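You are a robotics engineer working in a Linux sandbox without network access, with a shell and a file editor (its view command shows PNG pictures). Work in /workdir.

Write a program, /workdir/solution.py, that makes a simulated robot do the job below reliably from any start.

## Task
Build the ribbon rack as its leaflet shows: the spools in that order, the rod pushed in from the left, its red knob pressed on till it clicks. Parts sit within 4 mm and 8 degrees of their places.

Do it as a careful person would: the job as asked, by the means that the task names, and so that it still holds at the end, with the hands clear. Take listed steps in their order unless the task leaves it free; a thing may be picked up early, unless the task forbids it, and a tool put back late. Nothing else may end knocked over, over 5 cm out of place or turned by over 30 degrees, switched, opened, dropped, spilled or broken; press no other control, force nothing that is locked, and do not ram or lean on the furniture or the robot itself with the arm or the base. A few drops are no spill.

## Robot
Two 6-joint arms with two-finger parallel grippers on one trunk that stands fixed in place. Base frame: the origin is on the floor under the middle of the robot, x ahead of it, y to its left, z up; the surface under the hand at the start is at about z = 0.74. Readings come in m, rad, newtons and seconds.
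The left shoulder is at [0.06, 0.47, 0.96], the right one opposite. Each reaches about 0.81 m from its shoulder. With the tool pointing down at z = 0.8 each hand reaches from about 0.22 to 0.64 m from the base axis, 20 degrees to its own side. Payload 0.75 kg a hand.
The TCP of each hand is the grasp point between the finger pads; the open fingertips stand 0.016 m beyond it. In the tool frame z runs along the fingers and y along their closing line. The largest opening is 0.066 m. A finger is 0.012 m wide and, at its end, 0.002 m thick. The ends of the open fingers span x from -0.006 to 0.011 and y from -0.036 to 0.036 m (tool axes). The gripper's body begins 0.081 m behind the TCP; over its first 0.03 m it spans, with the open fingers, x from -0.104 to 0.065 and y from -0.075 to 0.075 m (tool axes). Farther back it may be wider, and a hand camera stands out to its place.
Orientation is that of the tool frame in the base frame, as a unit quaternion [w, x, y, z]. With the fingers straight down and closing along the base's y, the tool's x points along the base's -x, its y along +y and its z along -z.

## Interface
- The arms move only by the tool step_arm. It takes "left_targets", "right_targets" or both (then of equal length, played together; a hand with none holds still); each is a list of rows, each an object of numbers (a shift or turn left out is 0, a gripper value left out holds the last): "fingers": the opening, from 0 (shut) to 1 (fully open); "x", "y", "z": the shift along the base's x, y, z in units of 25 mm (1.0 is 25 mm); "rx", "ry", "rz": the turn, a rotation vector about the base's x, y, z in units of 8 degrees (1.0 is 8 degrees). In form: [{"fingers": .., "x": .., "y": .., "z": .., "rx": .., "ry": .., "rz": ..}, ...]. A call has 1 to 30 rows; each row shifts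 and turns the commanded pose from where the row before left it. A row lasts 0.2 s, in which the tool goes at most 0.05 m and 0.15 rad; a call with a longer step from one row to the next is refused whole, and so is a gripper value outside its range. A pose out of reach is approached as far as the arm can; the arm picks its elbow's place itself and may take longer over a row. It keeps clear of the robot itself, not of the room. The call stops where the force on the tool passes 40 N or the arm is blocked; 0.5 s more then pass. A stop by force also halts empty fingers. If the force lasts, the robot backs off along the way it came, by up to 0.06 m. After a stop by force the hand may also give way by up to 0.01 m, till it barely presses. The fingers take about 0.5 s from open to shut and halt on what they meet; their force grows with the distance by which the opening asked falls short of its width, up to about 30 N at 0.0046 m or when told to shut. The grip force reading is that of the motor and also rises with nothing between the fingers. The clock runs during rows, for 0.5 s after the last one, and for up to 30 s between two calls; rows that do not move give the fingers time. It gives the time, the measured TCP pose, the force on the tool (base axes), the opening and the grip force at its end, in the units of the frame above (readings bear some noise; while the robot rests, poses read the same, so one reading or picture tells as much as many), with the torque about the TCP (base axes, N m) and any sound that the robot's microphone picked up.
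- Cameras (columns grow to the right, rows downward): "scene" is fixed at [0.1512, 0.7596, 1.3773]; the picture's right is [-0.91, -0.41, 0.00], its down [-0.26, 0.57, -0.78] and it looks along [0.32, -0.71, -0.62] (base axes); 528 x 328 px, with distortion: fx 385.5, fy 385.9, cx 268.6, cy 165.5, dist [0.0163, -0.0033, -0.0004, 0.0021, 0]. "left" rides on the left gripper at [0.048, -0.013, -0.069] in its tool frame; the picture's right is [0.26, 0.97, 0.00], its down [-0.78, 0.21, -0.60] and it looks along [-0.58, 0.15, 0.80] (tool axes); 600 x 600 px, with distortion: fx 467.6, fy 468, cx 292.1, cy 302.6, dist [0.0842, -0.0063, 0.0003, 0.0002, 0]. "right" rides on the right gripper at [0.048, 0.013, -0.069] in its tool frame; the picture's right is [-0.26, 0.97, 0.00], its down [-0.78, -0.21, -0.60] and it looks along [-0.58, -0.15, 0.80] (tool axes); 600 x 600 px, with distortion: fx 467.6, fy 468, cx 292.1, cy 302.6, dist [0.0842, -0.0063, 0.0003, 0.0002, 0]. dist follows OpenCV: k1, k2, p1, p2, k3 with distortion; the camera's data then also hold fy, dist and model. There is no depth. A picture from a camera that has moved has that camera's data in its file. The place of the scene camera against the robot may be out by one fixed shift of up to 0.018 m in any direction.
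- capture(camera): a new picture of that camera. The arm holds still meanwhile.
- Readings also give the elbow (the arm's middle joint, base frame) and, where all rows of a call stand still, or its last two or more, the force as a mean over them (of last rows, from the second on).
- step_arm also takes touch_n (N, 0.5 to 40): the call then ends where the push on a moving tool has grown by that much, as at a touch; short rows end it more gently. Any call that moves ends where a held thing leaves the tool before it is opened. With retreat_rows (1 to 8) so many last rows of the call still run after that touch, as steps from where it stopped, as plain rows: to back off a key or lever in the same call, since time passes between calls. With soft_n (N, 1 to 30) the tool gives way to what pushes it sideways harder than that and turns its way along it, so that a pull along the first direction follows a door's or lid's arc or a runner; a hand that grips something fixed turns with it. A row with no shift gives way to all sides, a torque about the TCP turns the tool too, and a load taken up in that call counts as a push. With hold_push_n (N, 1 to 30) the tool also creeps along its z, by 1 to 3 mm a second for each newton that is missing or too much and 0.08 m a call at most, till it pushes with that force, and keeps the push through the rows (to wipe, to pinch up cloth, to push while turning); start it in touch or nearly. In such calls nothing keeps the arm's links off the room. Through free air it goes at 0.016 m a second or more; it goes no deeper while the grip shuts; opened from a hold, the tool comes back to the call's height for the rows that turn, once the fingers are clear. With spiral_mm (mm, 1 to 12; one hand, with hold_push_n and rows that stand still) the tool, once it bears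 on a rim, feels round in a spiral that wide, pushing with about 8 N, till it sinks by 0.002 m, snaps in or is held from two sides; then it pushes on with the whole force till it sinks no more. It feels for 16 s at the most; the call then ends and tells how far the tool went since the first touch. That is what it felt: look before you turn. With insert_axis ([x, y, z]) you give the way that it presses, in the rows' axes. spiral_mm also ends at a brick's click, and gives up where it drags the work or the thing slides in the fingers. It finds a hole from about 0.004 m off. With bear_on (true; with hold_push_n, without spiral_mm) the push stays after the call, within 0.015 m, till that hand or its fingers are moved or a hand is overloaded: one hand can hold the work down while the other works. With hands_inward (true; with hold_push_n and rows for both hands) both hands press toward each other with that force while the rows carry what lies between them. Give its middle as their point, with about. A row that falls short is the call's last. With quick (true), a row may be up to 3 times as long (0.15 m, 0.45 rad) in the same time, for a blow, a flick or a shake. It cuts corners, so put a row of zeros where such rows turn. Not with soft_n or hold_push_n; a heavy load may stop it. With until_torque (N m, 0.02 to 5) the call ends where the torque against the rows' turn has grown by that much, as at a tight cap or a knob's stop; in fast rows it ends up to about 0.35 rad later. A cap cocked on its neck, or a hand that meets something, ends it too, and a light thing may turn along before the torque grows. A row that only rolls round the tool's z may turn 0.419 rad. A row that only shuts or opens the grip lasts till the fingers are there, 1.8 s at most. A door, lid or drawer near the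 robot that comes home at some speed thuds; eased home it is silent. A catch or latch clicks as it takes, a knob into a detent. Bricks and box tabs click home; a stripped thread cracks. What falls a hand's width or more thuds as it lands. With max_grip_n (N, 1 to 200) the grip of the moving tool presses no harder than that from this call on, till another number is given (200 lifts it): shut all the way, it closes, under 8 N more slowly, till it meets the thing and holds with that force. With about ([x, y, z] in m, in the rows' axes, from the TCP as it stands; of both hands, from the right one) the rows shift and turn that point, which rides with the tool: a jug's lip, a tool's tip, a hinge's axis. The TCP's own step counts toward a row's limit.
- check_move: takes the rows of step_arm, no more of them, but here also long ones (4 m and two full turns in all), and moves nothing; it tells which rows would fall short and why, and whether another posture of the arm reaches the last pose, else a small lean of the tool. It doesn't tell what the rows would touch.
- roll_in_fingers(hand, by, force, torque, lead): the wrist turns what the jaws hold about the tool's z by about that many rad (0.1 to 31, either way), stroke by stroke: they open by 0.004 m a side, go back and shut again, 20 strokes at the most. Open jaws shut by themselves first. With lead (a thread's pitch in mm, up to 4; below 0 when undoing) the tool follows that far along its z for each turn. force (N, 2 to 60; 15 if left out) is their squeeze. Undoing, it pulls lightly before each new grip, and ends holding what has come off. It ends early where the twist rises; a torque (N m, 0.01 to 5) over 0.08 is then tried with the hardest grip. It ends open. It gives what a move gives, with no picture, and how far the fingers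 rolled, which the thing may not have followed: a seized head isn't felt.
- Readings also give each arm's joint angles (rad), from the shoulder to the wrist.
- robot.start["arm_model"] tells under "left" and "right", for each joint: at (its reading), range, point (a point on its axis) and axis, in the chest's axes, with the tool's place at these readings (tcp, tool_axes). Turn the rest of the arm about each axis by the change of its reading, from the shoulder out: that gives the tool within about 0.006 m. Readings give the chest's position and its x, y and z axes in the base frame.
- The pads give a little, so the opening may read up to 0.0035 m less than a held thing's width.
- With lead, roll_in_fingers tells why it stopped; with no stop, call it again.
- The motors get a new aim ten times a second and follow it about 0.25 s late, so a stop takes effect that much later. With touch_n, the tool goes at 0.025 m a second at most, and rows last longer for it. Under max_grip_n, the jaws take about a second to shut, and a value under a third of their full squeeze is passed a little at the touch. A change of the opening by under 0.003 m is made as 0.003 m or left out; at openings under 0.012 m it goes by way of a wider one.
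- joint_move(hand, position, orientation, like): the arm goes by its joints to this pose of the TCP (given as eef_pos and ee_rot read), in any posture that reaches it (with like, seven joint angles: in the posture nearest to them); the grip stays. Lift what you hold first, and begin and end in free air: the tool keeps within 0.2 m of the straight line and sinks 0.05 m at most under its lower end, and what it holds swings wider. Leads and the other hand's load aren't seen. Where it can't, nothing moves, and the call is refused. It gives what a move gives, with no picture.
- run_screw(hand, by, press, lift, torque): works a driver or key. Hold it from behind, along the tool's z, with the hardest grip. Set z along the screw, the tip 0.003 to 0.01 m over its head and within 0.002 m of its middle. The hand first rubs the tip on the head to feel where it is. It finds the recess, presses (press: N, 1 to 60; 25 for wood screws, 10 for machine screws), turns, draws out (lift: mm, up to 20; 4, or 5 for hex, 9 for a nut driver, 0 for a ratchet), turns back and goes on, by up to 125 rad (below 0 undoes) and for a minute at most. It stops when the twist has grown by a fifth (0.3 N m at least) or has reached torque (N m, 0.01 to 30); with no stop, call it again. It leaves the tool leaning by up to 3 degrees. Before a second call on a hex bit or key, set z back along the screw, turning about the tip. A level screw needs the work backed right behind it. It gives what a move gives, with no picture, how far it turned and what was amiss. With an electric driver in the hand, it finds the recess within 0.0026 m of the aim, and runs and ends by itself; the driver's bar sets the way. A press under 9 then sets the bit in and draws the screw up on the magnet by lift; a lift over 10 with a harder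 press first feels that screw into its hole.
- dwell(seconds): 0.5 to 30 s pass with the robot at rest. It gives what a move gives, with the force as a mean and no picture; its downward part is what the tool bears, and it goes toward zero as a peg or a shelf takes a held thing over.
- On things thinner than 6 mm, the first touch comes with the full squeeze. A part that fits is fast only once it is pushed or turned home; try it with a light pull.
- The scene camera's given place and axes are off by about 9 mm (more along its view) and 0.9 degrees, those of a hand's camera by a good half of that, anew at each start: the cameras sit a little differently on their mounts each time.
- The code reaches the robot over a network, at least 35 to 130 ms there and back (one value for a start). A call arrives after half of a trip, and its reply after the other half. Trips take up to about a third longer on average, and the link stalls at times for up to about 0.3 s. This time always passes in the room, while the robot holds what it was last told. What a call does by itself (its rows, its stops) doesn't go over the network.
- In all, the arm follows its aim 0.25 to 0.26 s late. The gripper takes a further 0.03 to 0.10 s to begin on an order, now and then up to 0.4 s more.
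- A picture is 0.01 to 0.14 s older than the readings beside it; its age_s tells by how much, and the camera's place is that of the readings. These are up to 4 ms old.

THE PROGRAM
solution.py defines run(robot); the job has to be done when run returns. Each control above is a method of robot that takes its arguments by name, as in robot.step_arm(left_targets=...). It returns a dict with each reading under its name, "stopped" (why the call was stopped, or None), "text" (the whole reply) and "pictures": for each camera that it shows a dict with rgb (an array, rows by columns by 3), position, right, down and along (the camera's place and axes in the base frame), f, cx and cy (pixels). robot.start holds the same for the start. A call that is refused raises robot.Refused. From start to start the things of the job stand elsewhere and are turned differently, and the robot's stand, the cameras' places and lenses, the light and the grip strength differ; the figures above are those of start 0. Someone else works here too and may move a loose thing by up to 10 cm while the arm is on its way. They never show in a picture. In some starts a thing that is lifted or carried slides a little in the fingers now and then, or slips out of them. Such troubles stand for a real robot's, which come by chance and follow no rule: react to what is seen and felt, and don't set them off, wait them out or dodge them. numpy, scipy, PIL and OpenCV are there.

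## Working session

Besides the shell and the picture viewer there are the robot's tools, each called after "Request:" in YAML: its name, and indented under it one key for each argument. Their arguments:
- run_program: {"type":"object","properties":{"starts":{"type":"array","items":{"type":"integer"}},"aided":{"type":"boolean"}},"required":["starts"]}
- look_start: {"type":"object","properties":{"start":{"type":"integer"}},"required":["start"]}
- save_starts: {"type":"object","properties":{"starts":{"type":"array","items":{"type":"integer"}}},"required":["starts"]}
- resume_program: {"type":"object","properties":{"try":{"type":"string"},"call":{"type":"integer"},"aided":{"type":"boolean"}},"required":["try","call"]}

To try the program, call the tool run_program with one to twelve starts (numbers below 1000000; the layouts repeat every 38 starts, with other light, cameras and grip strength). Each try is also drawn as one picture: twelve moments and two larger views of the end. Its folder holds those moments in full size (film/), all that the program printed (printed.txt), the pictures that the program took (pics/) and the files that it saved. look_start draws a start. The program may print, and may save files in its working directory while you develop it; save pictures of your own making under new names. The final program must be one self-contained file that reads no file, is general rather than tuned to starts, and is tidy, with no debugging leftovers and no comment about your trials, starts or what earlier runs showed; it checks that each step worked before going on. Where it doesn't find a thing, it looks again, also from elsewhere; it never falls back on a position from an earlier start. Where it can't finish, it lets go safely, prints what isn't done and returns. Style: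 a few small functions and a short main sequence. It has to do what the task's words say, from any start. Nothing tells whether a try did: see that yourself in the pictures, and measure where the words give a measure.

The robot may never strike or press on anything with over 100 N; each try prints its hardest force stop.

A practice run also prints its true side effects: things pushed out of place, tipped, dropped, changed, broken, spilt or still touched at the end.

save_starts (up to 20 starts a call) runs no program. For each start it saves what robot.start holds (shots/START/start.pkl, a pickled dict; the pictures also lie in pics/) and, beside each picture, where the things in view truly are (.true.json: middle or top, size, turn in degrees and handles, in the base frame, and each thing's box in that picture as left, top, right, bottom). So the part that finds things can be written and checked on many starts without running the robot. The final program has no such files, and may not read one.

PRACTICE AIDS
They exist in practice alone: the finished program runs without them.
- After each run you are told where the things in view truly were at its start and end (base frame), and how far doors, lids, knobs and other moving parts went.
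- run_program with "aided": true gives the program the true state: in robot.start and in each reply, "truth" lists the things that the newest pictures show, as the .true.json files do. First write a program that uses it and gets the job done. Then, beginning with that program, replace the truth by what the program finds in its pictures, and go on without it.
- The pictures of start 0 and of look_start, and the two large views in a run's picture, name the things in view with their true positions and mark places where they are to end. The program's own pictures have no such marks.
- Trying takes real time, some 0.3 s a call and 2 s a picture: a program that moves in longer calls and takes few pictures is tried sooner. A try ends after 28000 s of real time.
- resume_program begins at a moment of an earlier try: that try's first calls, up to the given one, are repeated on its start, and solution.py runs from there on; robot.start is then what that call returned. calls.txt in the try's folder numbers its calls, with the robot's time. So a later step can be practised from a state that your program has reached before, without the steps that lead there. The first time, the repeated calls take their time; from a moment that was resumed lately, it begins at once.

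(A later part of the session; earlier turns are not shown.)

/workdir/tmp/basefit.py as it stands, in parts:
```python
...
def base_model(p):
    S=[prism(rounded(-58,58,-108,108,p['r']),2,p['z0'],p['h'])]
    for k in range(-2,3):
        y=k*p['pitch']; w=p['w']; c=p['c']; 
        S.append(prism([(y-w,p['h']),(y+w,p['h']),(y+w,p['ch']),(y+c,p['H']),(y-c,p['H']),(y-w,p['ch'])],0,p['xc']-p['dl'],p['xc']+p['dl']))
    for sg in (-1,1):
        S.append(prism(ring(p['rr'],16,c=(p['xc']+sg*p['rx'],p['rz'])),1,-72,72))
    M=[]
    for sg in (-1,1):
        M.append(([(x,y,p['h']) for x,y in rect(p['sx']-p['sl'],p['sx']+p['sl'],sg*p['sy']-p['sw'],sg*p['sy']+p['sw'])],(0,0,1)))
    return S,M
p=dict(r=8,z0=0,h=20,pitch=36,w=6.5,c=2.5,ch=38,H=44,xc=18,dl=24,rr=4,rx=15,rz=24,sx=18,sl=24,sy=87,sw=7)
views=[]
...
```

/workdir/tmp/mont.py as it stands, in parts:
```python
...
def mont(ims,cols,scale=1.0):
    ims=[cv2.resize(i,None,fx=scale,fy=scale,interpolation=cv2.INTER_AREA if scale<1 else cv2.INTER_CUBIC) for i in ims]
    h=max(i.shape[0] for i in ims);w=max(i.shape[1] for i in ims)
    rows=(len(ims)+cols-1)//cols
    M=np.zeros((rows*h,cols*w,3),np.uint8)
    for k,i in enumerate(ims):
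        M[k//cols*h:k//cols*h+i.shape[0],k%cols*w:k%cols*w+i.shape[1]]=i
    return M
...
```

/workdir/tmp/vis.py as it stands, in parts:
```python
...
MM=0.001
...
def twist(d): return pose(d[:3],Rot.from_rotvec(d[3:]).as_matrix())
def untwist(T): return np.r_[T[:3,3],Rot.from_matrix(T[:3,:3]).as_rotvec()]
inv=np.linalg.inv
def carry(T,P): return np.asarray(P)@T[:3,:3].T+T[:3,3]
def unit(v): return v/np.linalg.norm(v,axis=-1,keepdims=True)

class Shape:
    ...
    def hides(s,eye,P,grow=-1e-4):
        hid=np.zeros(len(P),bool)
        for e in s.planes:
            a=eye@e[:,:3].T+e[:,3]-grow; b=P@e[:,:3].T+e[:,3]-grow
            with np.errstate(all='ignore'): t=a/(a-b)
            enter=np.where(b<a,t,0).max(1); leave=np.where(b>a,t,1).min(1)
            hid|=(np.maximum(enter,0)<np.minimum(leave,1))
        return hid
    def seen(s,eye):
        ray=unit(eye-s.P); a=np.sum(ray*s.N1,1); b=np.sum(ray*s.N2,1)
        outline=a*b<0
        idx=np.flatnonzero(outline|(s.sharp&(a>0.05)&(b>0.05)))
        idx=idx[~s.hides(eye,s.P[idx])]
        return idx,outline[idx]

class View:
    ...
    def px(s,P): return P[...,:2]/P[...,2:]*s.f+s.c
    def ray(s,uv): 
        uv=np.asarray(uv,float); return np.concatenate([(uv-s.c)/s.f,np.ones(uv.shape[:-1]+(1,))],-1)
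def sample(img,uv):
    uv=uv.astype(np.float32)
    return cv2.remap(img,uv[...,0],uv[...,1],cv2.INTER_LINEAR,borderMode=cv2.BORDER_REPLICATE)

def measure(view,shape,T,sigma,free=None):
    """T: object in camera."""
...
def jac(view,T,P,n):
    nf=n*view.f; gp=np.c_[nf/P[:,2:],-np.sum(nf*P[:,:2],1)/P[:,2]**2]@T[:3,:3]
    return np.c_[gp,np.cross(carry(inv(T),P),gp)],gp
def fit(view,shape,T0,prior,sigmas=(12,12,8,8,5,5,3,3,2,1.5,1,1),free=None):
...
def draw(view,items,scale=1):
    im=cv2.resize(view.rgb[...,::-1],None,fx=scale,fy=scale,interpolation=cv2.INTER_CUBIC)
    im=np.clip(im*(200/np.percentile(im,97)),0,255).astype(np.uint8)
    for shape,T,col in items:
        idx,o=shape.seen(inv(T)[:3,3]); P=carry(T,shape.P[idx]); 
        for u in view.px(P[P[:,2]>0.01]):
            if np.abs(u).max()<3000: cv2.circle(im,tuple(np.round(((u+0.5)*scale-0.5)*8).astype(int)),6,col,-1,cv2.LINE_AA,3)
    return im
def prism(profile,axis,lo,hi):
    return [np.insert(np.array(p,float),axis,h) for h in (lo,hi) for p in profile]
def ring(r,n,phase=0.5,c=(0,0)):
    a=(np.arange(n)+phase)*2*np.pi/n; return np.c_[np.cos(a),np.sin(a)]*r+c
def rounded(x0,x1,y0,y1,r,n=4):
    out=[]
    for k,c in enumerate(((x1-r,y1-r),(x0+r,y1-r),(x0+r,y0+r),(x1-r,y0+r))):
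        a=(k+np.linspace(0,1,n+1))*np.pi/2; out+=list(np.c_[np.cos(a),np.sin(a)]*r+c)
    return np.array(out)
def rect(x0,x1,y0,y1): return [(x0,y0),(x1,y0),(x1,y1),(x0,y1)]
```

View /workdir/tmp/a.png

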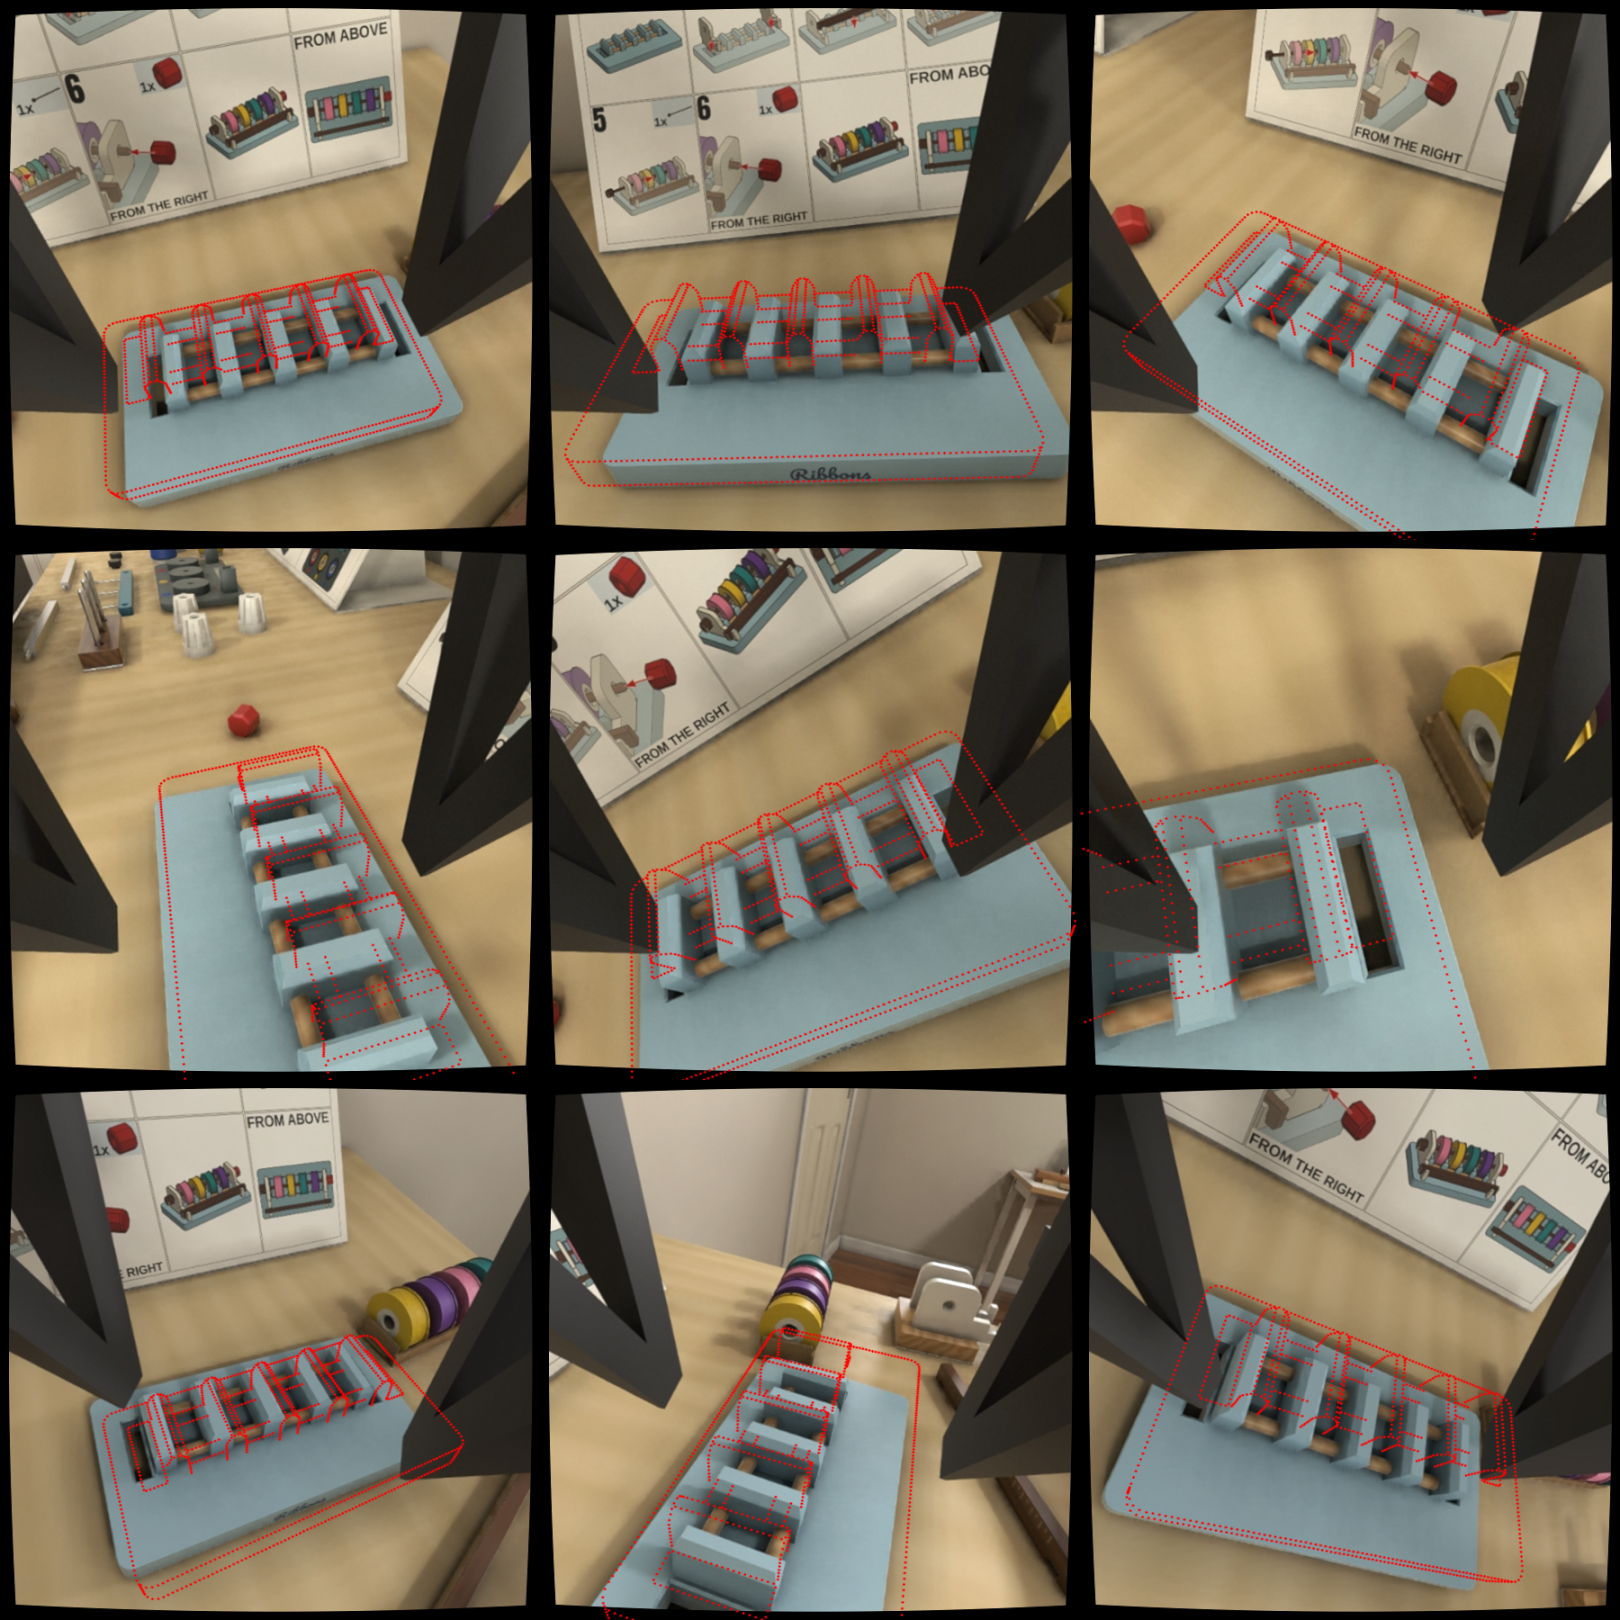

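```bash
cd /workdir; cat >> tmp/vis.py <<'E'
def measure_mask(view,shape,T,sigma,mask):
    """mask: +1 object, -1 other, 0 unknown."""
    eye=inv(T)[:3,3]
    idx,outl=shape.seen(eye); idx=idx[outl]
    P=carry(T,shape.P[idx]); uv=view.px(P)
    ok=(P[:,2]>0.02)&(uv.min(1)>2)&(uv.max(1)<597)
    idx,P,uv=idx[ok],P[ok],uv[ok]
    d=unit(view.px(P+1e-4*shape.D[idx]@T[:3,:3].T)-uv); n=d[:,::-1]*[1,-1]
    out=view.px(P+1e-4*(shape.N1+shape.N2)[idx]@T[:3,:3].T)-uv
    n*=np.sign(np.sum(out*n,1))[:,None]
    rim=~shape.hides(eye,carry(inv(T),view.ray(uv+3*n)*3))
    idx,P,uv,n=idx[rim],P[rim],uv[rim],n[rim]
    steps=np.linspace(-3,3,49)*sigma
    m=sample(mask,uv[:,None]+steps[None,:,None]*n[:,None])
    c=np.cumsum(np.pad(m,((0,0),(7,6)),'edge'),1)
    a=(c[:,6:-7]-c[:,:-13])/6; b=(c[:,7:-6]-c[:,13:])/6
    g=np.minimum(a,b)+0.3*(a+b)
    k=(g*np.exp(-0.5*(steps/sigma/2)**2)).argmax(1); r=np.arange(len(k))
    return idx,P,uv,n,steps[k],np.clip(np.minimum(a,b)[r,k]*1.5-0.2,0,1)
def fit_mask(view,shape,T0,prior,mask,sigmas=(30,25,20,14,10,7,5,4)):
    T=T0.copy(); W=np.diag(1/np.array(prior)**2)
    for sg in sigmas:
        idx,P,uv,n,off,wt=measure_mask(view,shape,T,sg,mask)
        J,_=jac(view,T,P,n); d=np.zeros(6); e0=untwist(inv(T0)@T)
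        for it in range(4):
            w=wt/(1+((off-J@d)/(sg*(1.5 if it==0 else 0.5)))**2)/(2*sg)**2
            H=J.T@(w[:,None]*J)+W
            d=np.linalg.solve(H,J.T@(w*off)-W@e0)
        T=T@twist(d)
    return T
def darkmask(v):
    g=cv2.GaussianBlur(v.rgb,(0,0),1.5).astype(np.float32); top=np.percentile(g.max(2),95)
    d=(g.max(2)<0.42*top)&(g.max(2)-g.min(2)<0.09*top)
    d=cv2.morphologyEx(d.astype(np.uint8),cv2.MORPH_OPEN,np.ones((9,9)))
    n,lab=cv2.connectedComponents(d); keep=np.zeros(n,bool); keep[np.unique(np.r_[lab[100:400,25],lab[100:400,575],lab[25]])]=1; keep[0]=0
    return cv2.dilate(keep[lab].astype(np.uint8),np.ones((9,9)))>0
def calibrate(model,p,views,free_names,prior,rounds=6,sig=(4,3,2,2,1.5,1.5,1,1),fitsig=(3,2,1.5)):
    from scipy.optimize import least_squares
    def verts(p):
        S,M=model(p); return np.concatenate([np.array(s,float) for s in S]+[np.array(m[0],float) for m in M])*MM
    for rd in range(rounds):
        sh=Shape(*model(p)); V=verts(p)
        dV=[(verts({**p,k:p[k]+0.01})-V)/0.01 for k in free_names]
        rows=[];n=len(free_names);N=n+6*len(views)
        Js=[];offs=[];wts=[];sg=sig[min(rd,len(sig)-1)]
        for j,v in enumerate(views):
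            v.O,q,_=fit(v,sh,v.O,prior,fitsig,v.free)
            idx,P,uv,nn,off,wt=measure(v,sh,v.O,sg,v.free)
            Jp,gp=jac(v,v.O,P,nn); s=sh.src[idx]; i0=s[:,0].astype(int);i1=s[:,1].astype(int);t=s[:,2:3]
            Jf=np.zeros((len(idx),N)); Jf[:,n+6*j:n+6*j+6]=Jp
            for k,d in enumerate(dV): Jf[:,k]=np.sum(gp*(d[i0]*(1-t)+d[i1]*t),1)
            Js.append(Jf);offs.append(off);wts.append(wt); v.q=q
        Jf=np.concatenate(Js);off=np.concatenate(offs);wt=np.concatenate(wts); d=np.zeros(N)
        W=np.diag(np.r_[np.full(n,1/2**2),np.tile(1/np.array(prior)**2,len(views))])
        for it in range(8):
            w=wt/(1+((off-Jf@d)/(sg*0.7))**2)
            H=Jf.T@(w[:,None]*Jf)+W; d=np.linalg.solve(H,Jf.T@(w*off))
        for k,nm in enumerate(free_names): p[nm]+=d[k]
        for j,v in enumerate(views): v.O=v.O@twist(d[n+6*j:n+6*j+6])
        print({k:round(float(x),2) for k,x in p.items()},'q %.2f'%np.mean([v.q for v in views]))
    return p
E
cat > tmp/basefit2.py <<'E'
from basefit import *
p.update(H=38,ch=33,h=18,xc=15,sx=15,rz=22)
sh=Shape(*base_model(p))
for v in views:
    dk=darkmask(v); v.free=v.valid&~dk
    l=v.log; blue=(l[...,2]-l[...,0]>0.0)&(l[...,1]-l[...,0]>0.03)
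    v.O=fit_mask(v,sh,v.O,[.02,.02,.02,.05,.05,.05],(np.where(blue,1,-1)*v.free).astype(np.float32))
ims=[draw(v,[(sh,v.O,(0,0,255))]) for v in views[:14]]
cv2.imwrite('/workdir/tmp/a.png',mont(ims[:6]+ims[10:13],3,0.9))
E
cd tmp; python basefit2.py
```

```text
(no output)
```

View /workdir/tmp/a.png

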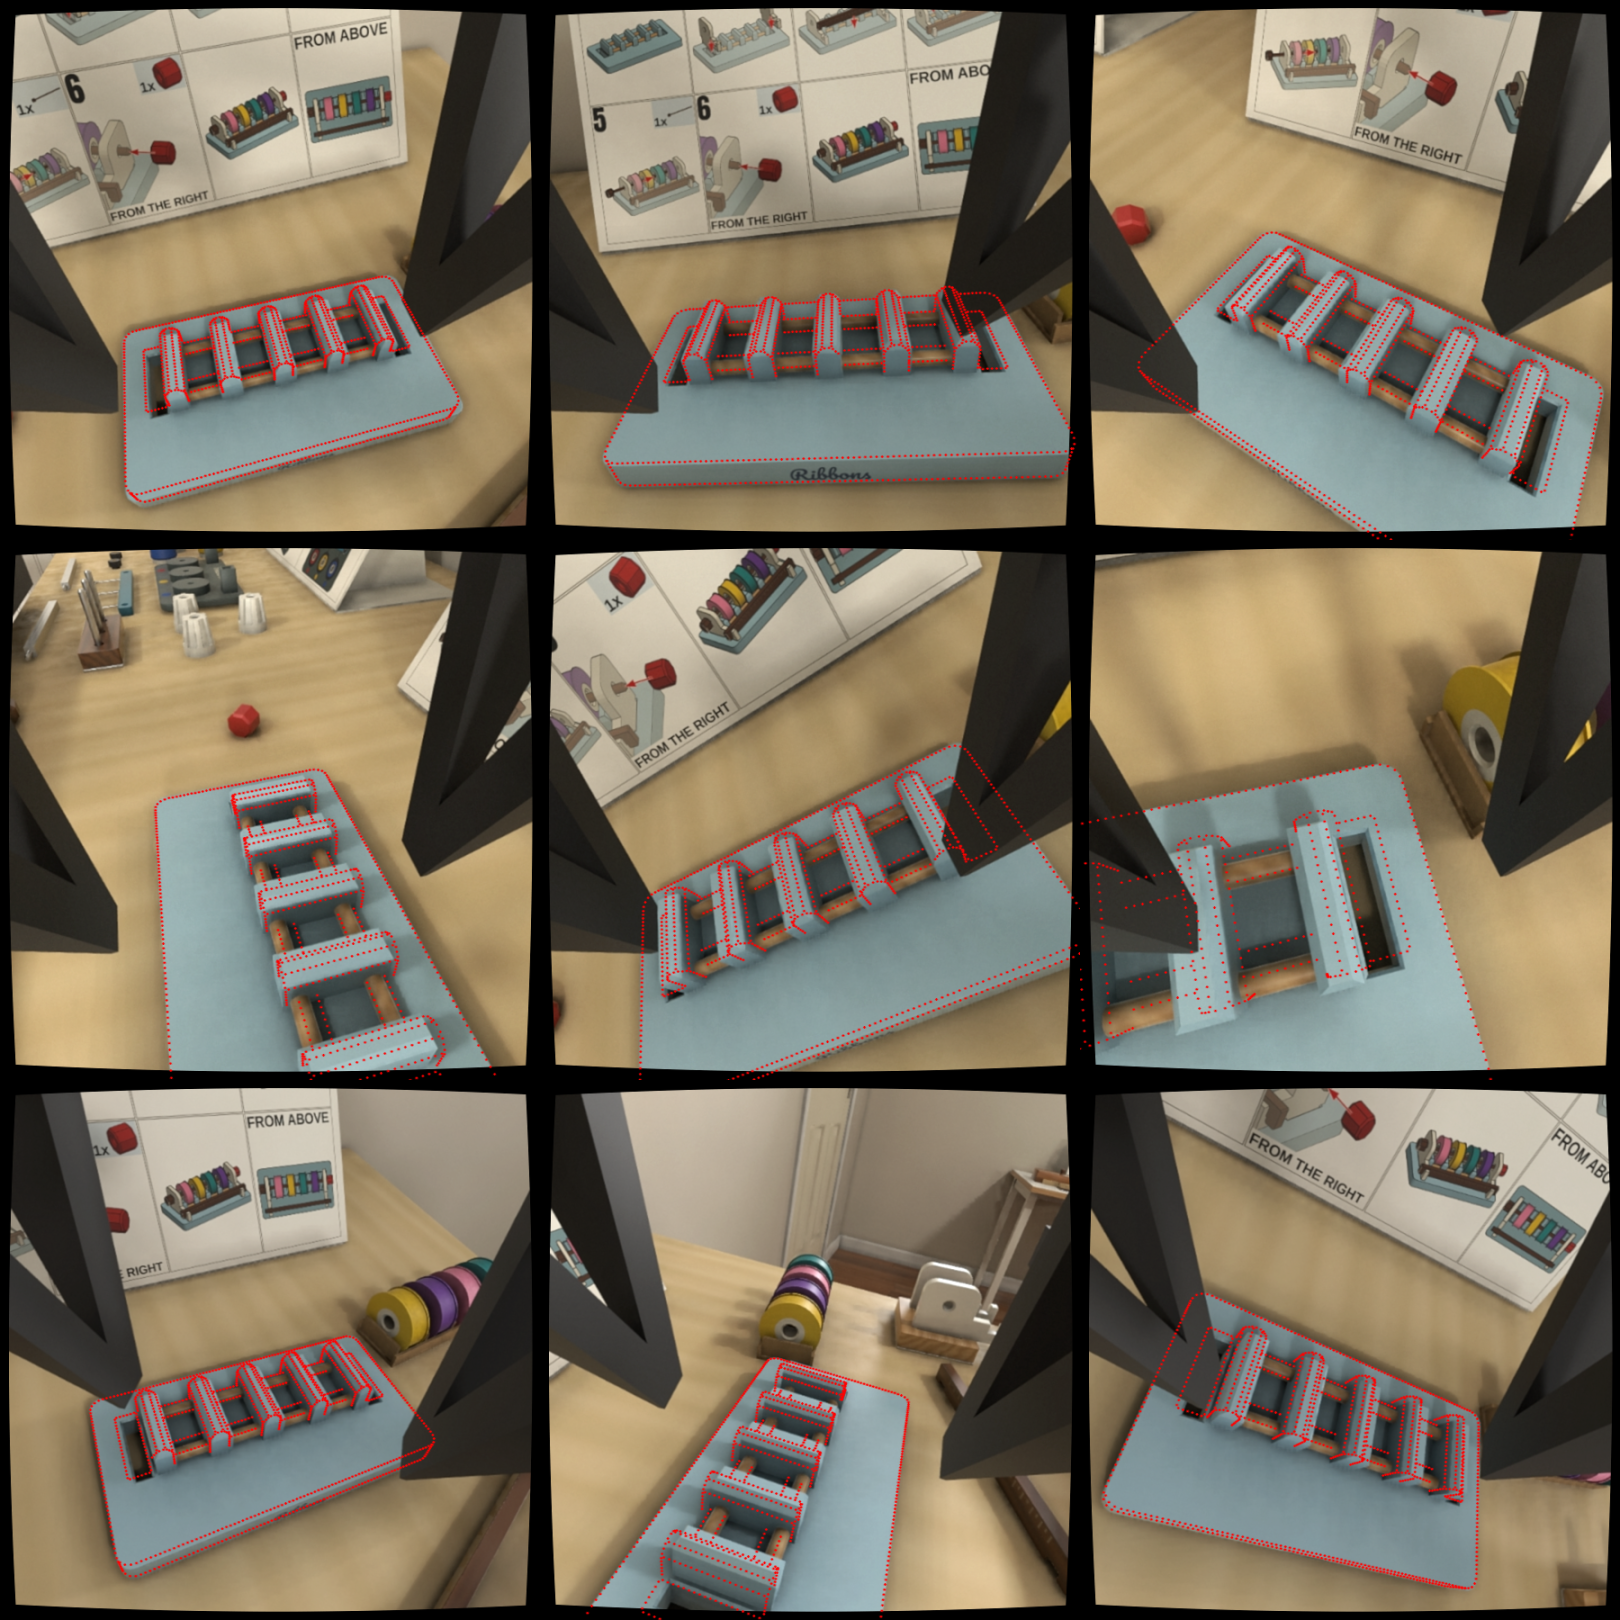

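```bash
cd /workdir/tmp; sed -i "s/rounded(-58,58,-108,108,p\['r'\])/rounded(-p['W'],p['W'],-108,108,p['r'])/; s/^p=dict(r=8,/p=dict(W=58,r=8,/" basefit.py; cat > basefit2.py <<'E'
from basefit import *
p.update(H=37,ch=33,h=18,xc=12,sx=12,rz=21,sy=85)
sh=Shape(*base_model(p))
pr=[.02,.02,.02,.05,.05,.05]
for v in views:
    dk=darkmask(v); v.free=v.valid&~dk
    l=v.log; blue=(l[...,2]-l[...,0]>0.0)&(l[...,1]-l[...,0]>0.03)
    v.O=fit_mask(v,sh,v.O,pr,(np.where(blue,1,-1)*v.free).astype(np.float32))
names=[k for k in p if k!='z0']
calibrate(base_model,p,views,names,pr,rounds=12,sig=(4,4,4,3,3,2,2,1.5,1.5,1,1),fitsig=(4,3,2,1.5))
sh=Shape(*base_model(p))
for v in views: print(v.run,v.i,v.h,'%.2f'%v.q,untwist(inv(v.W)@v.T@v.O)*[1e3,1e3,1e3,57.3,57.3,57.3])
ims=[draw(v,[(sh,v.O,(0,0,255))],1.5) for v in [views[i] for i in (1,5,6,7,8,9)]]
cv2.imwrite('/workdir/tmp/a.png',mont([i[250:] for i in ims],2,1))
pickle.dump((p,[(v.run,v.i,v.h,v.O,v.T,v.W,v.rd) for v in views]),open('base_cal.pkl','wb'))
E
time python basefit2.py
```

```text
{'W': 57.68, 'r': 7.58, 'z0': 0.0, 'h': 17.04, 'pitch': 36.07, 'w': 7.33, 'c': 4.29, 'ch': 33.25, 'H': 37.51, 'xc': 12.31, 'dl': 22.9, 'rr': 4.05, 'rx': 15.96, 'rz': 21.88, 'sx': 11.36, 'sl': 22.13, 'sy': 84.5, 'sw': 6.5} q 0.46
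{'W': 57.79, 'r': 7.56, 'z0': 0.0, 'h': 17.06, 'pitch': 35.9, 'w': 7.26, 'c': 5.38, 'ch': 34.19, 'H': 37.64, 'xc': 12.32, 'dl': 22.74, 'rr': 4.01, 'rx': 16.01, 'rz': 21.88, 'sx': 11.45, 'sl': 22.12, 'sy': 84.4, 'sw': 6.4} q 0.60
{'W': 57.83, 'r': 7.77, 'z0': 0.0, 'h': 17.13, 'pitch': 35.6, 'w': 7.07, 'c': 6.43, 'ch': 35.31, 'H': 37.0, 'xc': 12.34, 'dl': 22.78, 'rr': 4.01, 'rx': 15.98, 'rz': 21.97, 'sx': 11.5, 'sl': 22.06, 'sy': 84.39, 'sw': 6.39} q 0.62
{'W': 57.97, 'r': 7.91, 'z0': 0.0, 'h': 17.24, 'pitch': 35.55, 'w': 7.05, 'c': 7.15, 'ch': 36.92, 'H': 36.86, 'xc': 12.12, 'dl': 23.03, 'rr': 4.06, 'rx': 16.01, 'rz': 22.49, 'sx': 11.48, 'sl': 22.11, 'sy': 86.79, 'sw': 4.12} q 0.67
{'W': 57.95, 'r': 7.77, 'z0': 0.0, 'h': 17.38, 'pitch': 35.77, 'w': 7.19, 'c': 7.4, 'ch': 37.26, 'H': 36.85, 'xc': 12.17, 'dl': 23.01, 'rr': 4.07, 'rx': 16.01, 'rz': 22.59, 'sx': 11.58, 'sl': 21.99, 'sy': 86.31, 'sw': 4.79} q 0.73
{'W': 57.98, 'r': 7.83, 'z0': 0.0, 'h': 17.41, 'pitch': 35.89, 'w': 7.46, 'c': 7.37, 'ch': 36.77, 'H': 36.88, 'xc': 12.13, 'dl': 23.02, 'rr': 4.07, 'rx': 16.02, 'rz': 22.61, 'sx': 11.55, 'sl': 22.0, 'sy': 86.04, 'sw': 5.12} q 0.72
{'W': 58.01, 'r': 7.87, 'z0': 0.0, 'h': 17.36, 'pitch': 35.93, 'w': 7.45, 'c': 7.5, 'ch': 36.64, 'H': 36.66, 'xc': 12.1, 'dl': 23.03, 'rr': 4.07, 'rx': 16.02, 'rz': 22.59, 'sx': 11.5, 'sl': 22.08, 'sy': 85.58, 'sw': 5.6} q 0.73
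{'W': 57.98, 'r': 7.91, 'z0': 0.0, 'h': 17.4, 'pitch': 35.97, 'w': 7.23, 'c': 7.49, 'ch': 36.64, 'H': 36.57, 'xc': 12.14, 'dl': 23.04, 'rr': 4.08, 'rx': 16.02, 'rz': 22.56, 'sx': 11.5, 'sl': 22.08, 'sy': 85.61, 'sw': 5.6} q 0.75
{'W': 57.95, 'r': 7.88, 'z0': 0.0, 'h': 17.41, 'pitch': 35.97, 'w': 7.19, 'c': 7.49, 'ch': 36.71, 'H': 36.52, 'xc': 12.13, 'dl': 23.04, 'rr': 4.07, 'rx': 16.01, 'rz': 22.6, 'sx': 11.5, 'sl': 22.06, 'sy': 85.62, 'sw': 5.6} q 0.74
{'W': 57.96, 'r': 7.91, 'z0': 0.0, 'h': 17.45, 'pitch': 35.98, 'w': 7.19, 'c': 7.49, 'ch': 36.61, 'H': 36.55, 'xc': 12.09, 'dl': 23.02, 'rr': 4.09, 'rx': 16.01, 'rz': 22.67, 'sx': 11.48, 'sl': 22.05, 'sy': 85.63, 'sw': 5.61} q 0.74
{'W': 57.96, 'r': 7.91, 'z0': 0.0, 'h': 17.44, 'pitch': 35.98, 'w': 7.18, 'c': 7.49, 'ch': 36.53, 'H': 36.54, 'xc': 12.09, 'dl': 23.03, 'rr': 4.09, 'rx': 16.0, 'rz': 22.67, 'sx': 11.48, 'sl': 22.05, 'sy': 85.63, 'sw': 5.62} q 0.74
{'W': 57.97, 'r': 7.92, 'z0': 0.0, 'h': 17.44, 'pitch': 35.98, 'w': 7.2, 'c': 7.48, 'ch': 36.53, 'H': 36.55, 'xc': 12.08, 'dl': 23.03, 'rr': 4.09, 'rx': 16.01, 'rz': 22.66, 'sx': 11.48, 'sl': 22.06, 'sy': 85.63, 'sw': 5.62} q 0.75
006_start8 0 right 0.85 [ -7.87 -10.86   1.14  -1.69   1.66  -0.41]
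006_start8 1 right 0.90 [ -0.1  -15.24  -2.85  -2.09   1.04  -1.16]
006_start8 2 right 0.84 [ -7.16 -13.61   1.16  -1.83   1.98  -0.42]
006_start8 3 right 0.89 [ -5.82 -15.09   0.33  -1.69   2.24  -0.2 ]
006_start8 4 right 0.86 [-9.43 -3.07  0.81 -0.67  2.54  0.34]
006_start8 5 right 0.83 [-4.61 -2.84  7.62 -0.76  2.43 -0.11]
006_start8 6 right 0.82 [-2.58 -7.96 -0.92 -1.34  2.08 -0.81]
006_start8 7 right 0.66 [-5.73 -8.07 -0.13 -0.76  2.56  0.09]
006_start8 8 right 0.81 [ -1.21 -13.95   4.6   -1.92   1.77  -0.87]
006_start8 9 right 0.82 [-4.11 -5.5   3.65 -1.43  2.27 -0.63]
006_start8 22 left 0.88 [14.42  8.09 -4.39  2.57 -3.91 -0.93]
006_start8 23 left 0.53 [  4.26  14.21 -16.18   1.07  -2.88  -2.41]
006_start8 24 left 0.87 [ -2.75   8.79 -16.53   3.58  -2.48  -1.81]
006_start8 25 left 0.64 [ -6.19   0.8  -15.75   3.51  -1.84  -2.34]
005_start1 0 right 0.87 [-12.33   4.83   5.64   2.27   2.87   0.25]
005_start1 1 right 0.88 [-10.64   5.65   6.59   2.28   2.73   0.82]
005_start1 2 right 0.55 [ 18.05 -19.17  -5.33   0.82   5.46  -2.38]
005_start1 3 right 0.83 [-4.78  1.32 10.03  2.49  2.54 -1.35]
005_start1 4 right 0.85 [ -1.13 -10.36   2.77   1.24   1.94  -2.49]
005_start1 5 right 0.44 [19.73  2.6  17.06  0.22 -0.73 -3.57]
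005_start1 6 right 0.51 [32.42 -6.61 16.99  2.99 -1.31 -2.85]
005_start1 7 right 0.60 [-1.21  6.19 16.53 -5.22  1.53 -2.77]
005_start1 8 right 0.56 [0.24 0.08 0.01 3.02 6.77 0.67]
real	0m16.590s
user	0m18.998s
sys	0m0.452s
```

View /workdir/tmp/a.png

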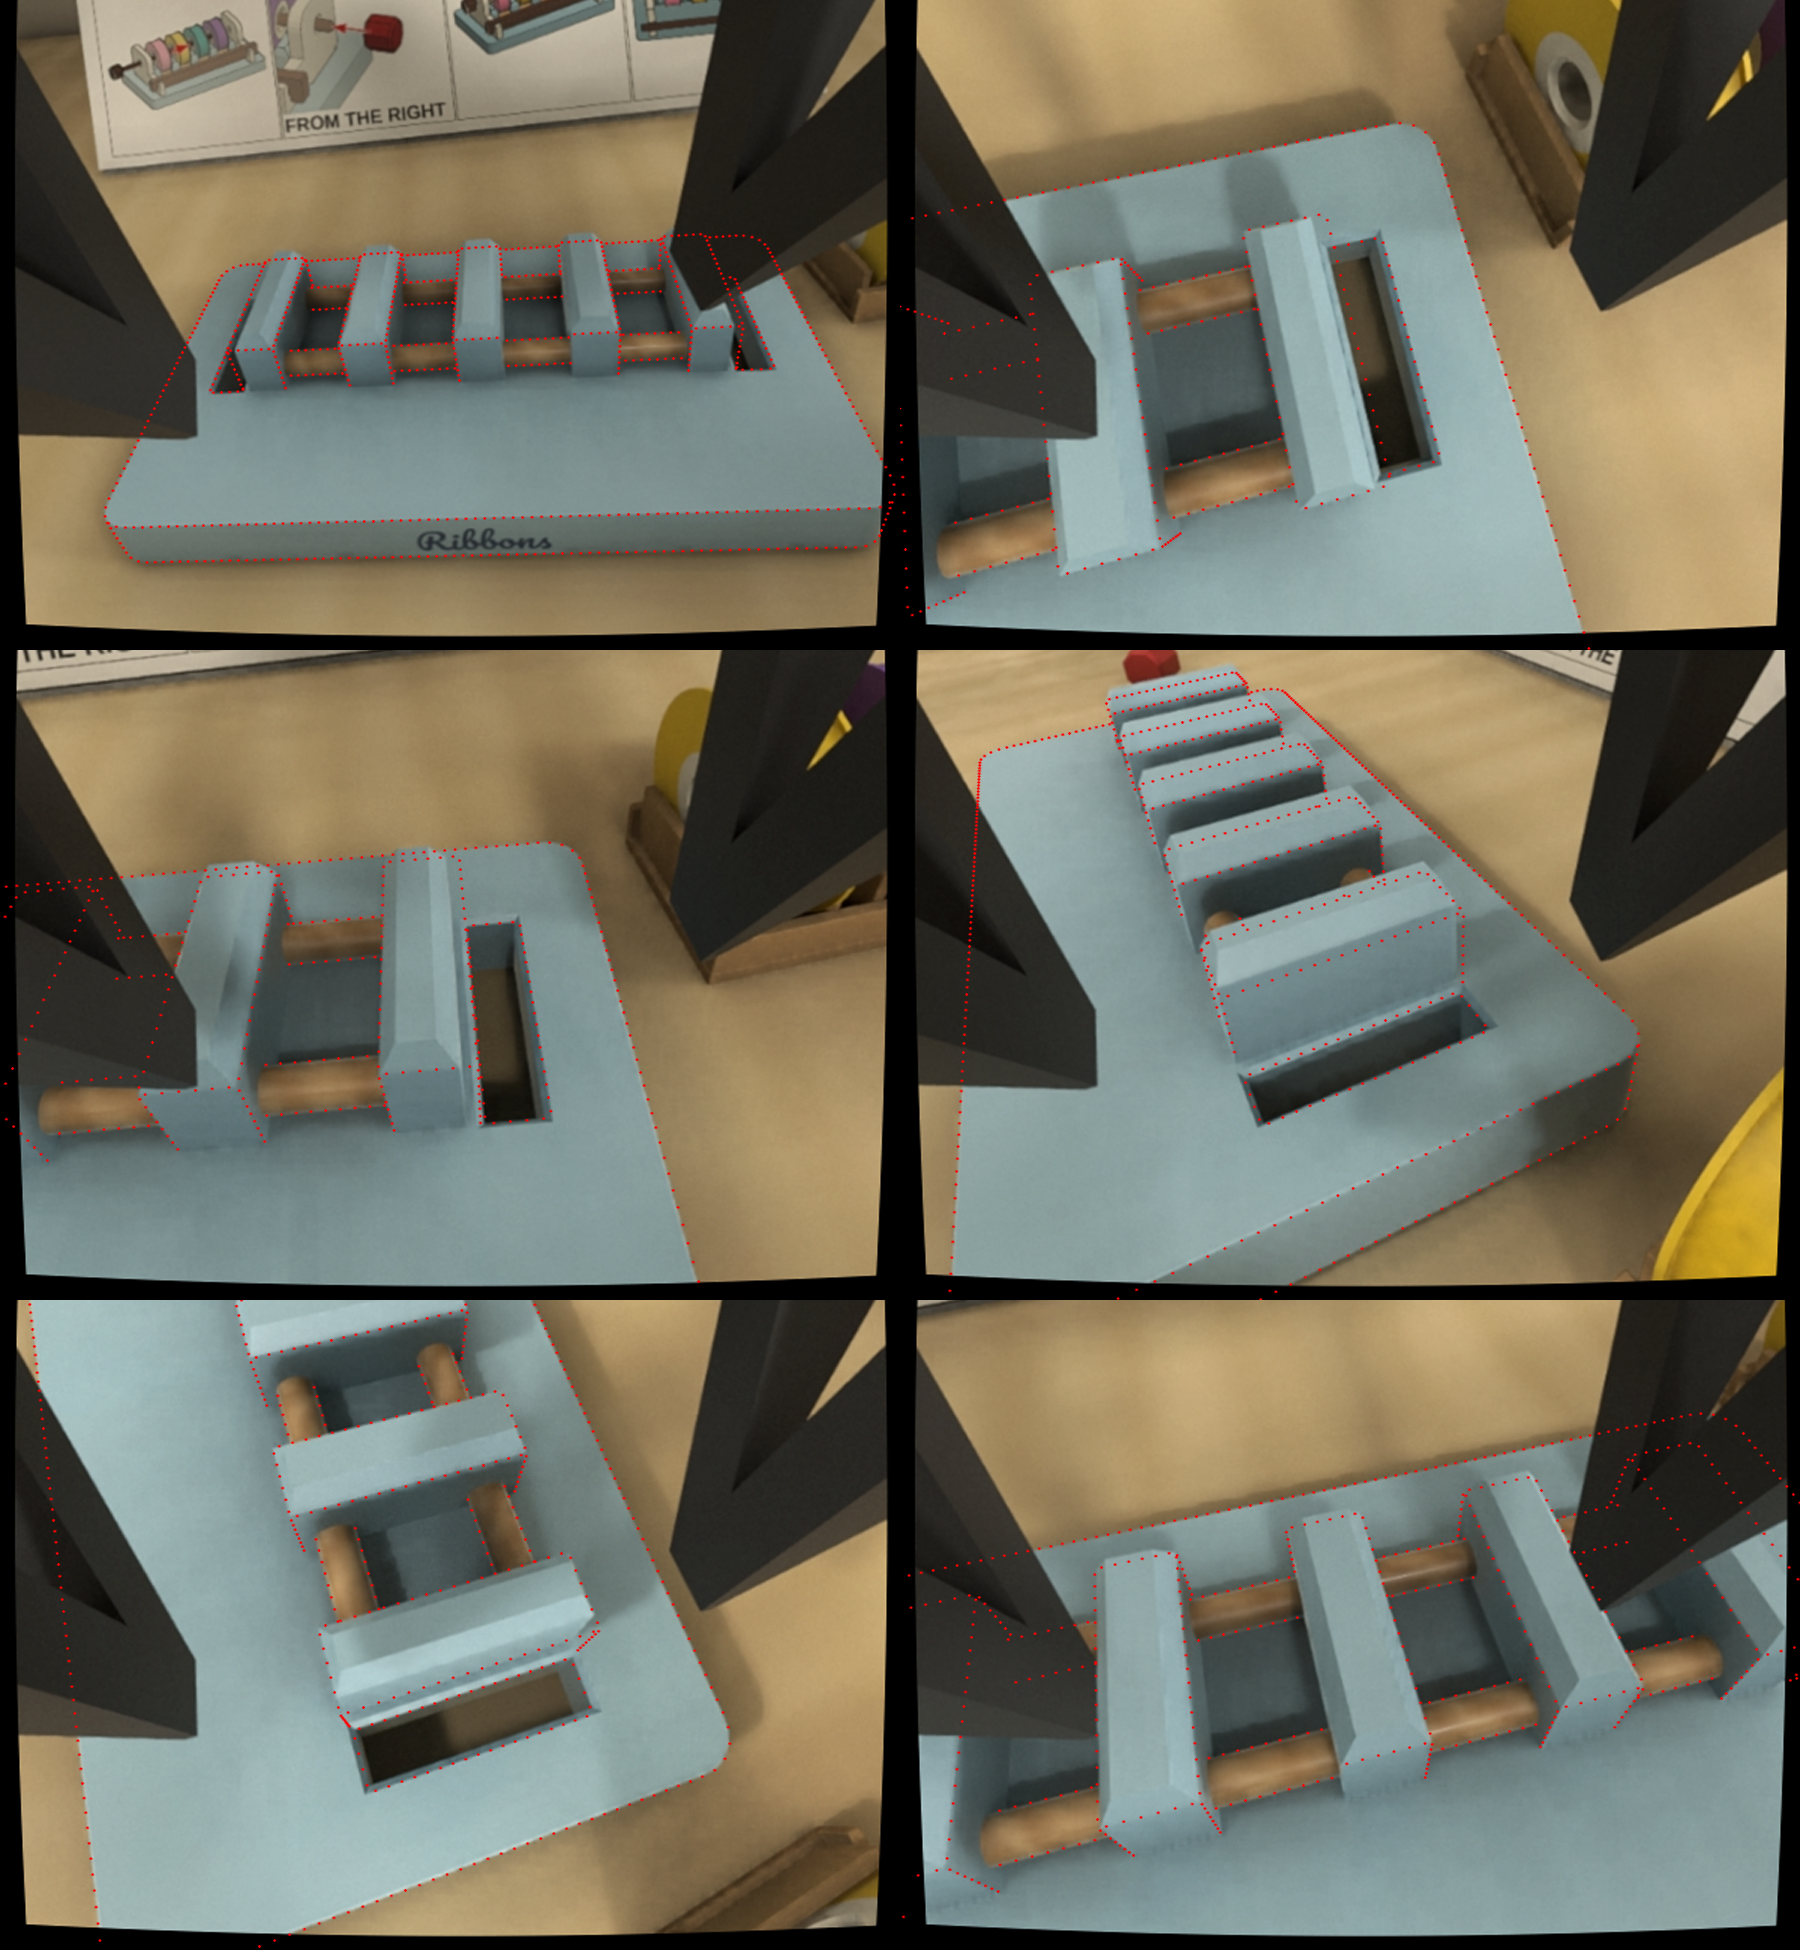

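```bash
cd /workdir/tmp; cat > basefit2.py <<'E'
from basefit import *
def base_model(p):
    S=[prism(rounded(-p['W'],p['W'],-108,108,p['r']),2,p['z0'],p['h'])]
    for k in range(-2,3):
        y=k*p['pitch']; y0=max(y-p['w'],-p['yo']); y1=min(y+p['w'],p['yo']); x0=p['xc']-p['dl'];x1=p['xc']+p['dl']; c=p['c'];cx=p['cx']
        S.append(prism(rect(x0,x1,y0,y1),2,p['h'],p['ch'])+[(x,y,p['H']) for x,y in rect(x0+cx,x1-cx,y0+c,y1-c)])
    for sg in (-1,1):
        S.append(prism(ring(p['rr'],24,c=(p['xc']+sg*p['rx'],p['rz'])),1,-72,72))
    M=[]
    for sg in (-1,1):
        M.append(([(x,y,p['h']) for x,y in rect(p['s0'],p['s1'],sg*p['si'],sg*p['so'])],(0,0,1)))
    return S,M
p=dict(W=58,r=8,z0=2.6,h=20,pitch=36,w=7.2,yo=77,c=3,cx=3,ch=39,H=44,xc=12,dl=23,rr=4,rx=16,rz=25.2,s0=-10.5,s1=34,si=78.5,so=91.2)
sh=Shape(*base_model(p))
pr=[.02,.02,.02,.05,.05,.05]
for v in views:
    dk=darkmask(v); v.free=v.valid&~dk
    l=v.log; blue=(l[...,2]-l[...,0]>0.0)&(l[...,1]-l[...,0]>0.03)
    v.O=fit_mask(v,sh,v.O,pr,(np.where(blue,1,-1)*v.free).astype(np.float32))
    v.O,_,_=fit(v,sh,v.O,pr,(6,4,4,3,2),v.free)
names=[k for k in p if k!='H']
calibrate(base_model,p,views,names,pr,rounds=8,sig=(2,2,1.5,1.5,1,1),fitsig=(3,2,1.5))
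sh=Shape(*base_model(p))
for v in views: print(v.run,v.i,v.h,'%.2f'%v.q,untwist(inv(v.W)@v.T@v.O)*[1e3,1e3,1e3,57.3,57.3,57.3])
ims=[draw(v,[(sh,v.O,(0,0,255))],3)[b*3:b*3+750,a*3:a*3+750] for v,a,b in [(views[5],190,290),(views[6],190,280),(views[7],180,280),(views[8],190,290)]]
cv2.imwrite('/workdir/tmp/a.png',mont(ims,2,1))
pickle.dump((p,[(v.run,v.i,v.h,v.O,v.T,v.W,v.rd,v.q) for v in views]),open('base_cal.pkl','wb'))
E
time python basefit2.py
```

```text
{'W': 57.97, 'r': 7.93, 'z0': 2.3, 'h': 19.71, 'pitch': 36.03, 'w': 7.41, 'yo': 76.95, 'c': 2.94, 'cx': 1.91, 'ch': 38.97, 'H': 44.0, 'xc': 12.05, 'dl': 22.91, 'rr': 4.05, 'rx': 16.03, 'rz': 25.01, 's0': -10.67, 's1': 33.51, 'si': 78.41, 'so': 91.06} q 0.73
{'W': 57.96, 'r': 7.91, 'z0': 2.31, 'h': 19.7, 'pitch': 36.04, 'w': 7.45, 'yo': 76.95, 'c': 2.95, 'cx': 1.84, 'ch': 38.85, 'H': 44.0, 'xc': 12.02, 'dl': 22.89, 'rr': 4.05, 'rx': 16.02, 'rz': 25.04, 's0': -10.68, 's1': 33.5, 'si': 78.4, 'so': 91.07} q 0.75
{'W': 57.96, 'r': 7.91, 'z0': 2.32, 'h': 19.73, 'pitch': 36.03, 'w': 7.44, 'yo': 76.94, 'c': 3.0, 'cx': 1.85, 'ch': 38.9, 'H': 44.0, 'xc': 12.01, 'dl': 22.9, 'rr': 4.07, 'rx': 16.01, 'rz': 25.09, 's0': -10.63, 's1': 33.48, 'si': 78.41, 'so': 91.1} q 0.75
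{'W': 57.96, 'r': 7.92, 'z0': 2.32, 'h': 19.72, 'pitch': 36.03, 'w': 7.44, 'yo': 76.95, 'c': 2.99, 'cx': 1.85, 'ch': 38.91, 'H': 44.0, 'xc': 12.01, 'dl': 22.9, 'rr': 4.07, 'rx': 16.01, 'rz': 25.07, 's0': -10.64, 's1': 33.47, 'si': 78.42, 'so': 91.09} q 0.75
{'W': 57.96, 'r': 7.91, 'z0': 2.3, 'h': 19.74, 'pitch': 36.03, 'w': 7.43, 'yo': 76.94, 'c': 3.02, 'cx': 1.87, 'ch': 38.97, 'H': 44.0, 'xc': 12.0, 'dl': 22.91, 'rr': 4.08, 'rx': 16.01, 'rz': 25.1, 's0': -10.62, 's1': 33.44, 'si': 78.44, 'so': 91.16} q 0.75
{'W': 57.96, 'r': 7.9, 'z0': 2.29, 'h': 19.74, 'pitch': 36.03, 'w': 7.42, 'yo': 76.93, 'c': 3.02, 'cx': 1.88, 'ch': 38.99, 'H': 44.0, 'xc': 12.01, 'dl': 22.91, 'rr': 4.09, 'rx': 16.01, 'rz': 25.1, 's0': -10.6, 's1': 33.41, 'si': 78.44, 'so': 91.18} q 0.75
{'W': 57.96, 'r': 7.9, 'z0': 2.27, 'h': 19.74, 'pitch': 36.03, 'w': 7.42, 'yo': 76.93, 'c': 3.02, 'cx': 1.89, 'ch': 38.98, 'H': 44.0, 'xc': 12.01, 'dl': 22.91, 'rr': 4.08, 'rx': 16.01, 'rz': 25.08, 's0': -10.63, 's1': 33.41, 'si': 78.45, 'so': 91.18} q 0.75
{'W': 57.96, 'r': 7.9, 'z0': 2.26, 'h': 19.75, 'pitch': 36.03, 'w': 7.42, 'yo': 76.93, 'c': 3.02, 'cx': 1.89, 'ch': 38.98, 'H': 44.0, 'xc': 12.01, 'dl': 22.91, 'rr': 4.08, 'rx': 16.01, 'rz': 25.09, 's0': -10.62, 's1': 33.41, 'si': 78.45, 'so': 91.18} q 0.75
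006_start8 0 right 0.84 [ -8.03 -10.94  -0.96  -1.67   1.73  -0.41]
006_start8 1 right 0.87 [ -0.17 -15.27  -5.09  -2.11   1.02  -1.17]
006_start8 2 right 0.79 [ -7.3  -13.65  -1.    -1.86   2.05  -0.43]
006_start8 3 right 0.84 [ -5.91 -15.11  -1.91  -1.76   2.34  -0.21]
006_start8 4 right 0.80 [-9.54 -3.02 -1.46 -0.7   2.55  0.34]
006_start8 5 right 0.60 [-4.41 -2.89  6.86  1.4   1.95  0.04]
006_start8 6 right 0.87 [-2.55 -8.07 -3.5  -1.58  2.08 -0.89]
006_start8 7 right 0.75 [-5.84 -8.1  -2.35 -0.74  2.6   0.12]
006_start8 8 right 0.81 [ -1.27 -14.03   2.28  -1.98   1.85  -0.89]
006_start8 9 right 0.37 [  3.19  -0.21 -11.14   2.4   -2.34   2.19]
006_start8 22 left 0.88 [14.59  8.17 -6.73  2.69 -3.89 -0.88]
006_start8 23 left 0.93 [  4.13   8.93 -18.58   3.45  -2.67  -1.54]
006_start8 24 left 0.87 [ -2.64   8.91 -18.88   3.63  -2.49  -1.8 ]
006_start8 25 left 0.93 [ -6.12   2.1  -17.96   3.02  -2.    -2.64]
005_start1 0 right 0.87 [-12.46   4.89   3.38   2.31   2.88   0.27]
005_start1 1 right 0.86 [-10.77   5.71   4.33   2.32   2.76   0.84]
005_start1 2 right 0.52 [ 17.29 -19.18  -7.34   0.83   5.59  -2.39]
005_start1 3 right 0.90 [-4.89  1.42  7.69  2.44  2.53 -1.35]
005_start1 4 right 0.92 [ -1.26 -10.26   0.47   1.13   1.96  -2.55]
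005_start1 5 right 0.44 [22.61 11.75  8.47  1.44  0.79 -2.96]
005_start1 6 right 0.53 [32.   -9.5  14.31  2.39 -0.49 -3.01]
005_start1 7 right 0.80 [-0.49 -2.78  6.01  2.48  1.93 -1.47]
005_start1 8 right 0.36 [  8.25   3.52 -14.52   2.14  -1.11  -0.09]
real	0m14.317s
user	0m15.910s
sys	0m0.710s
```

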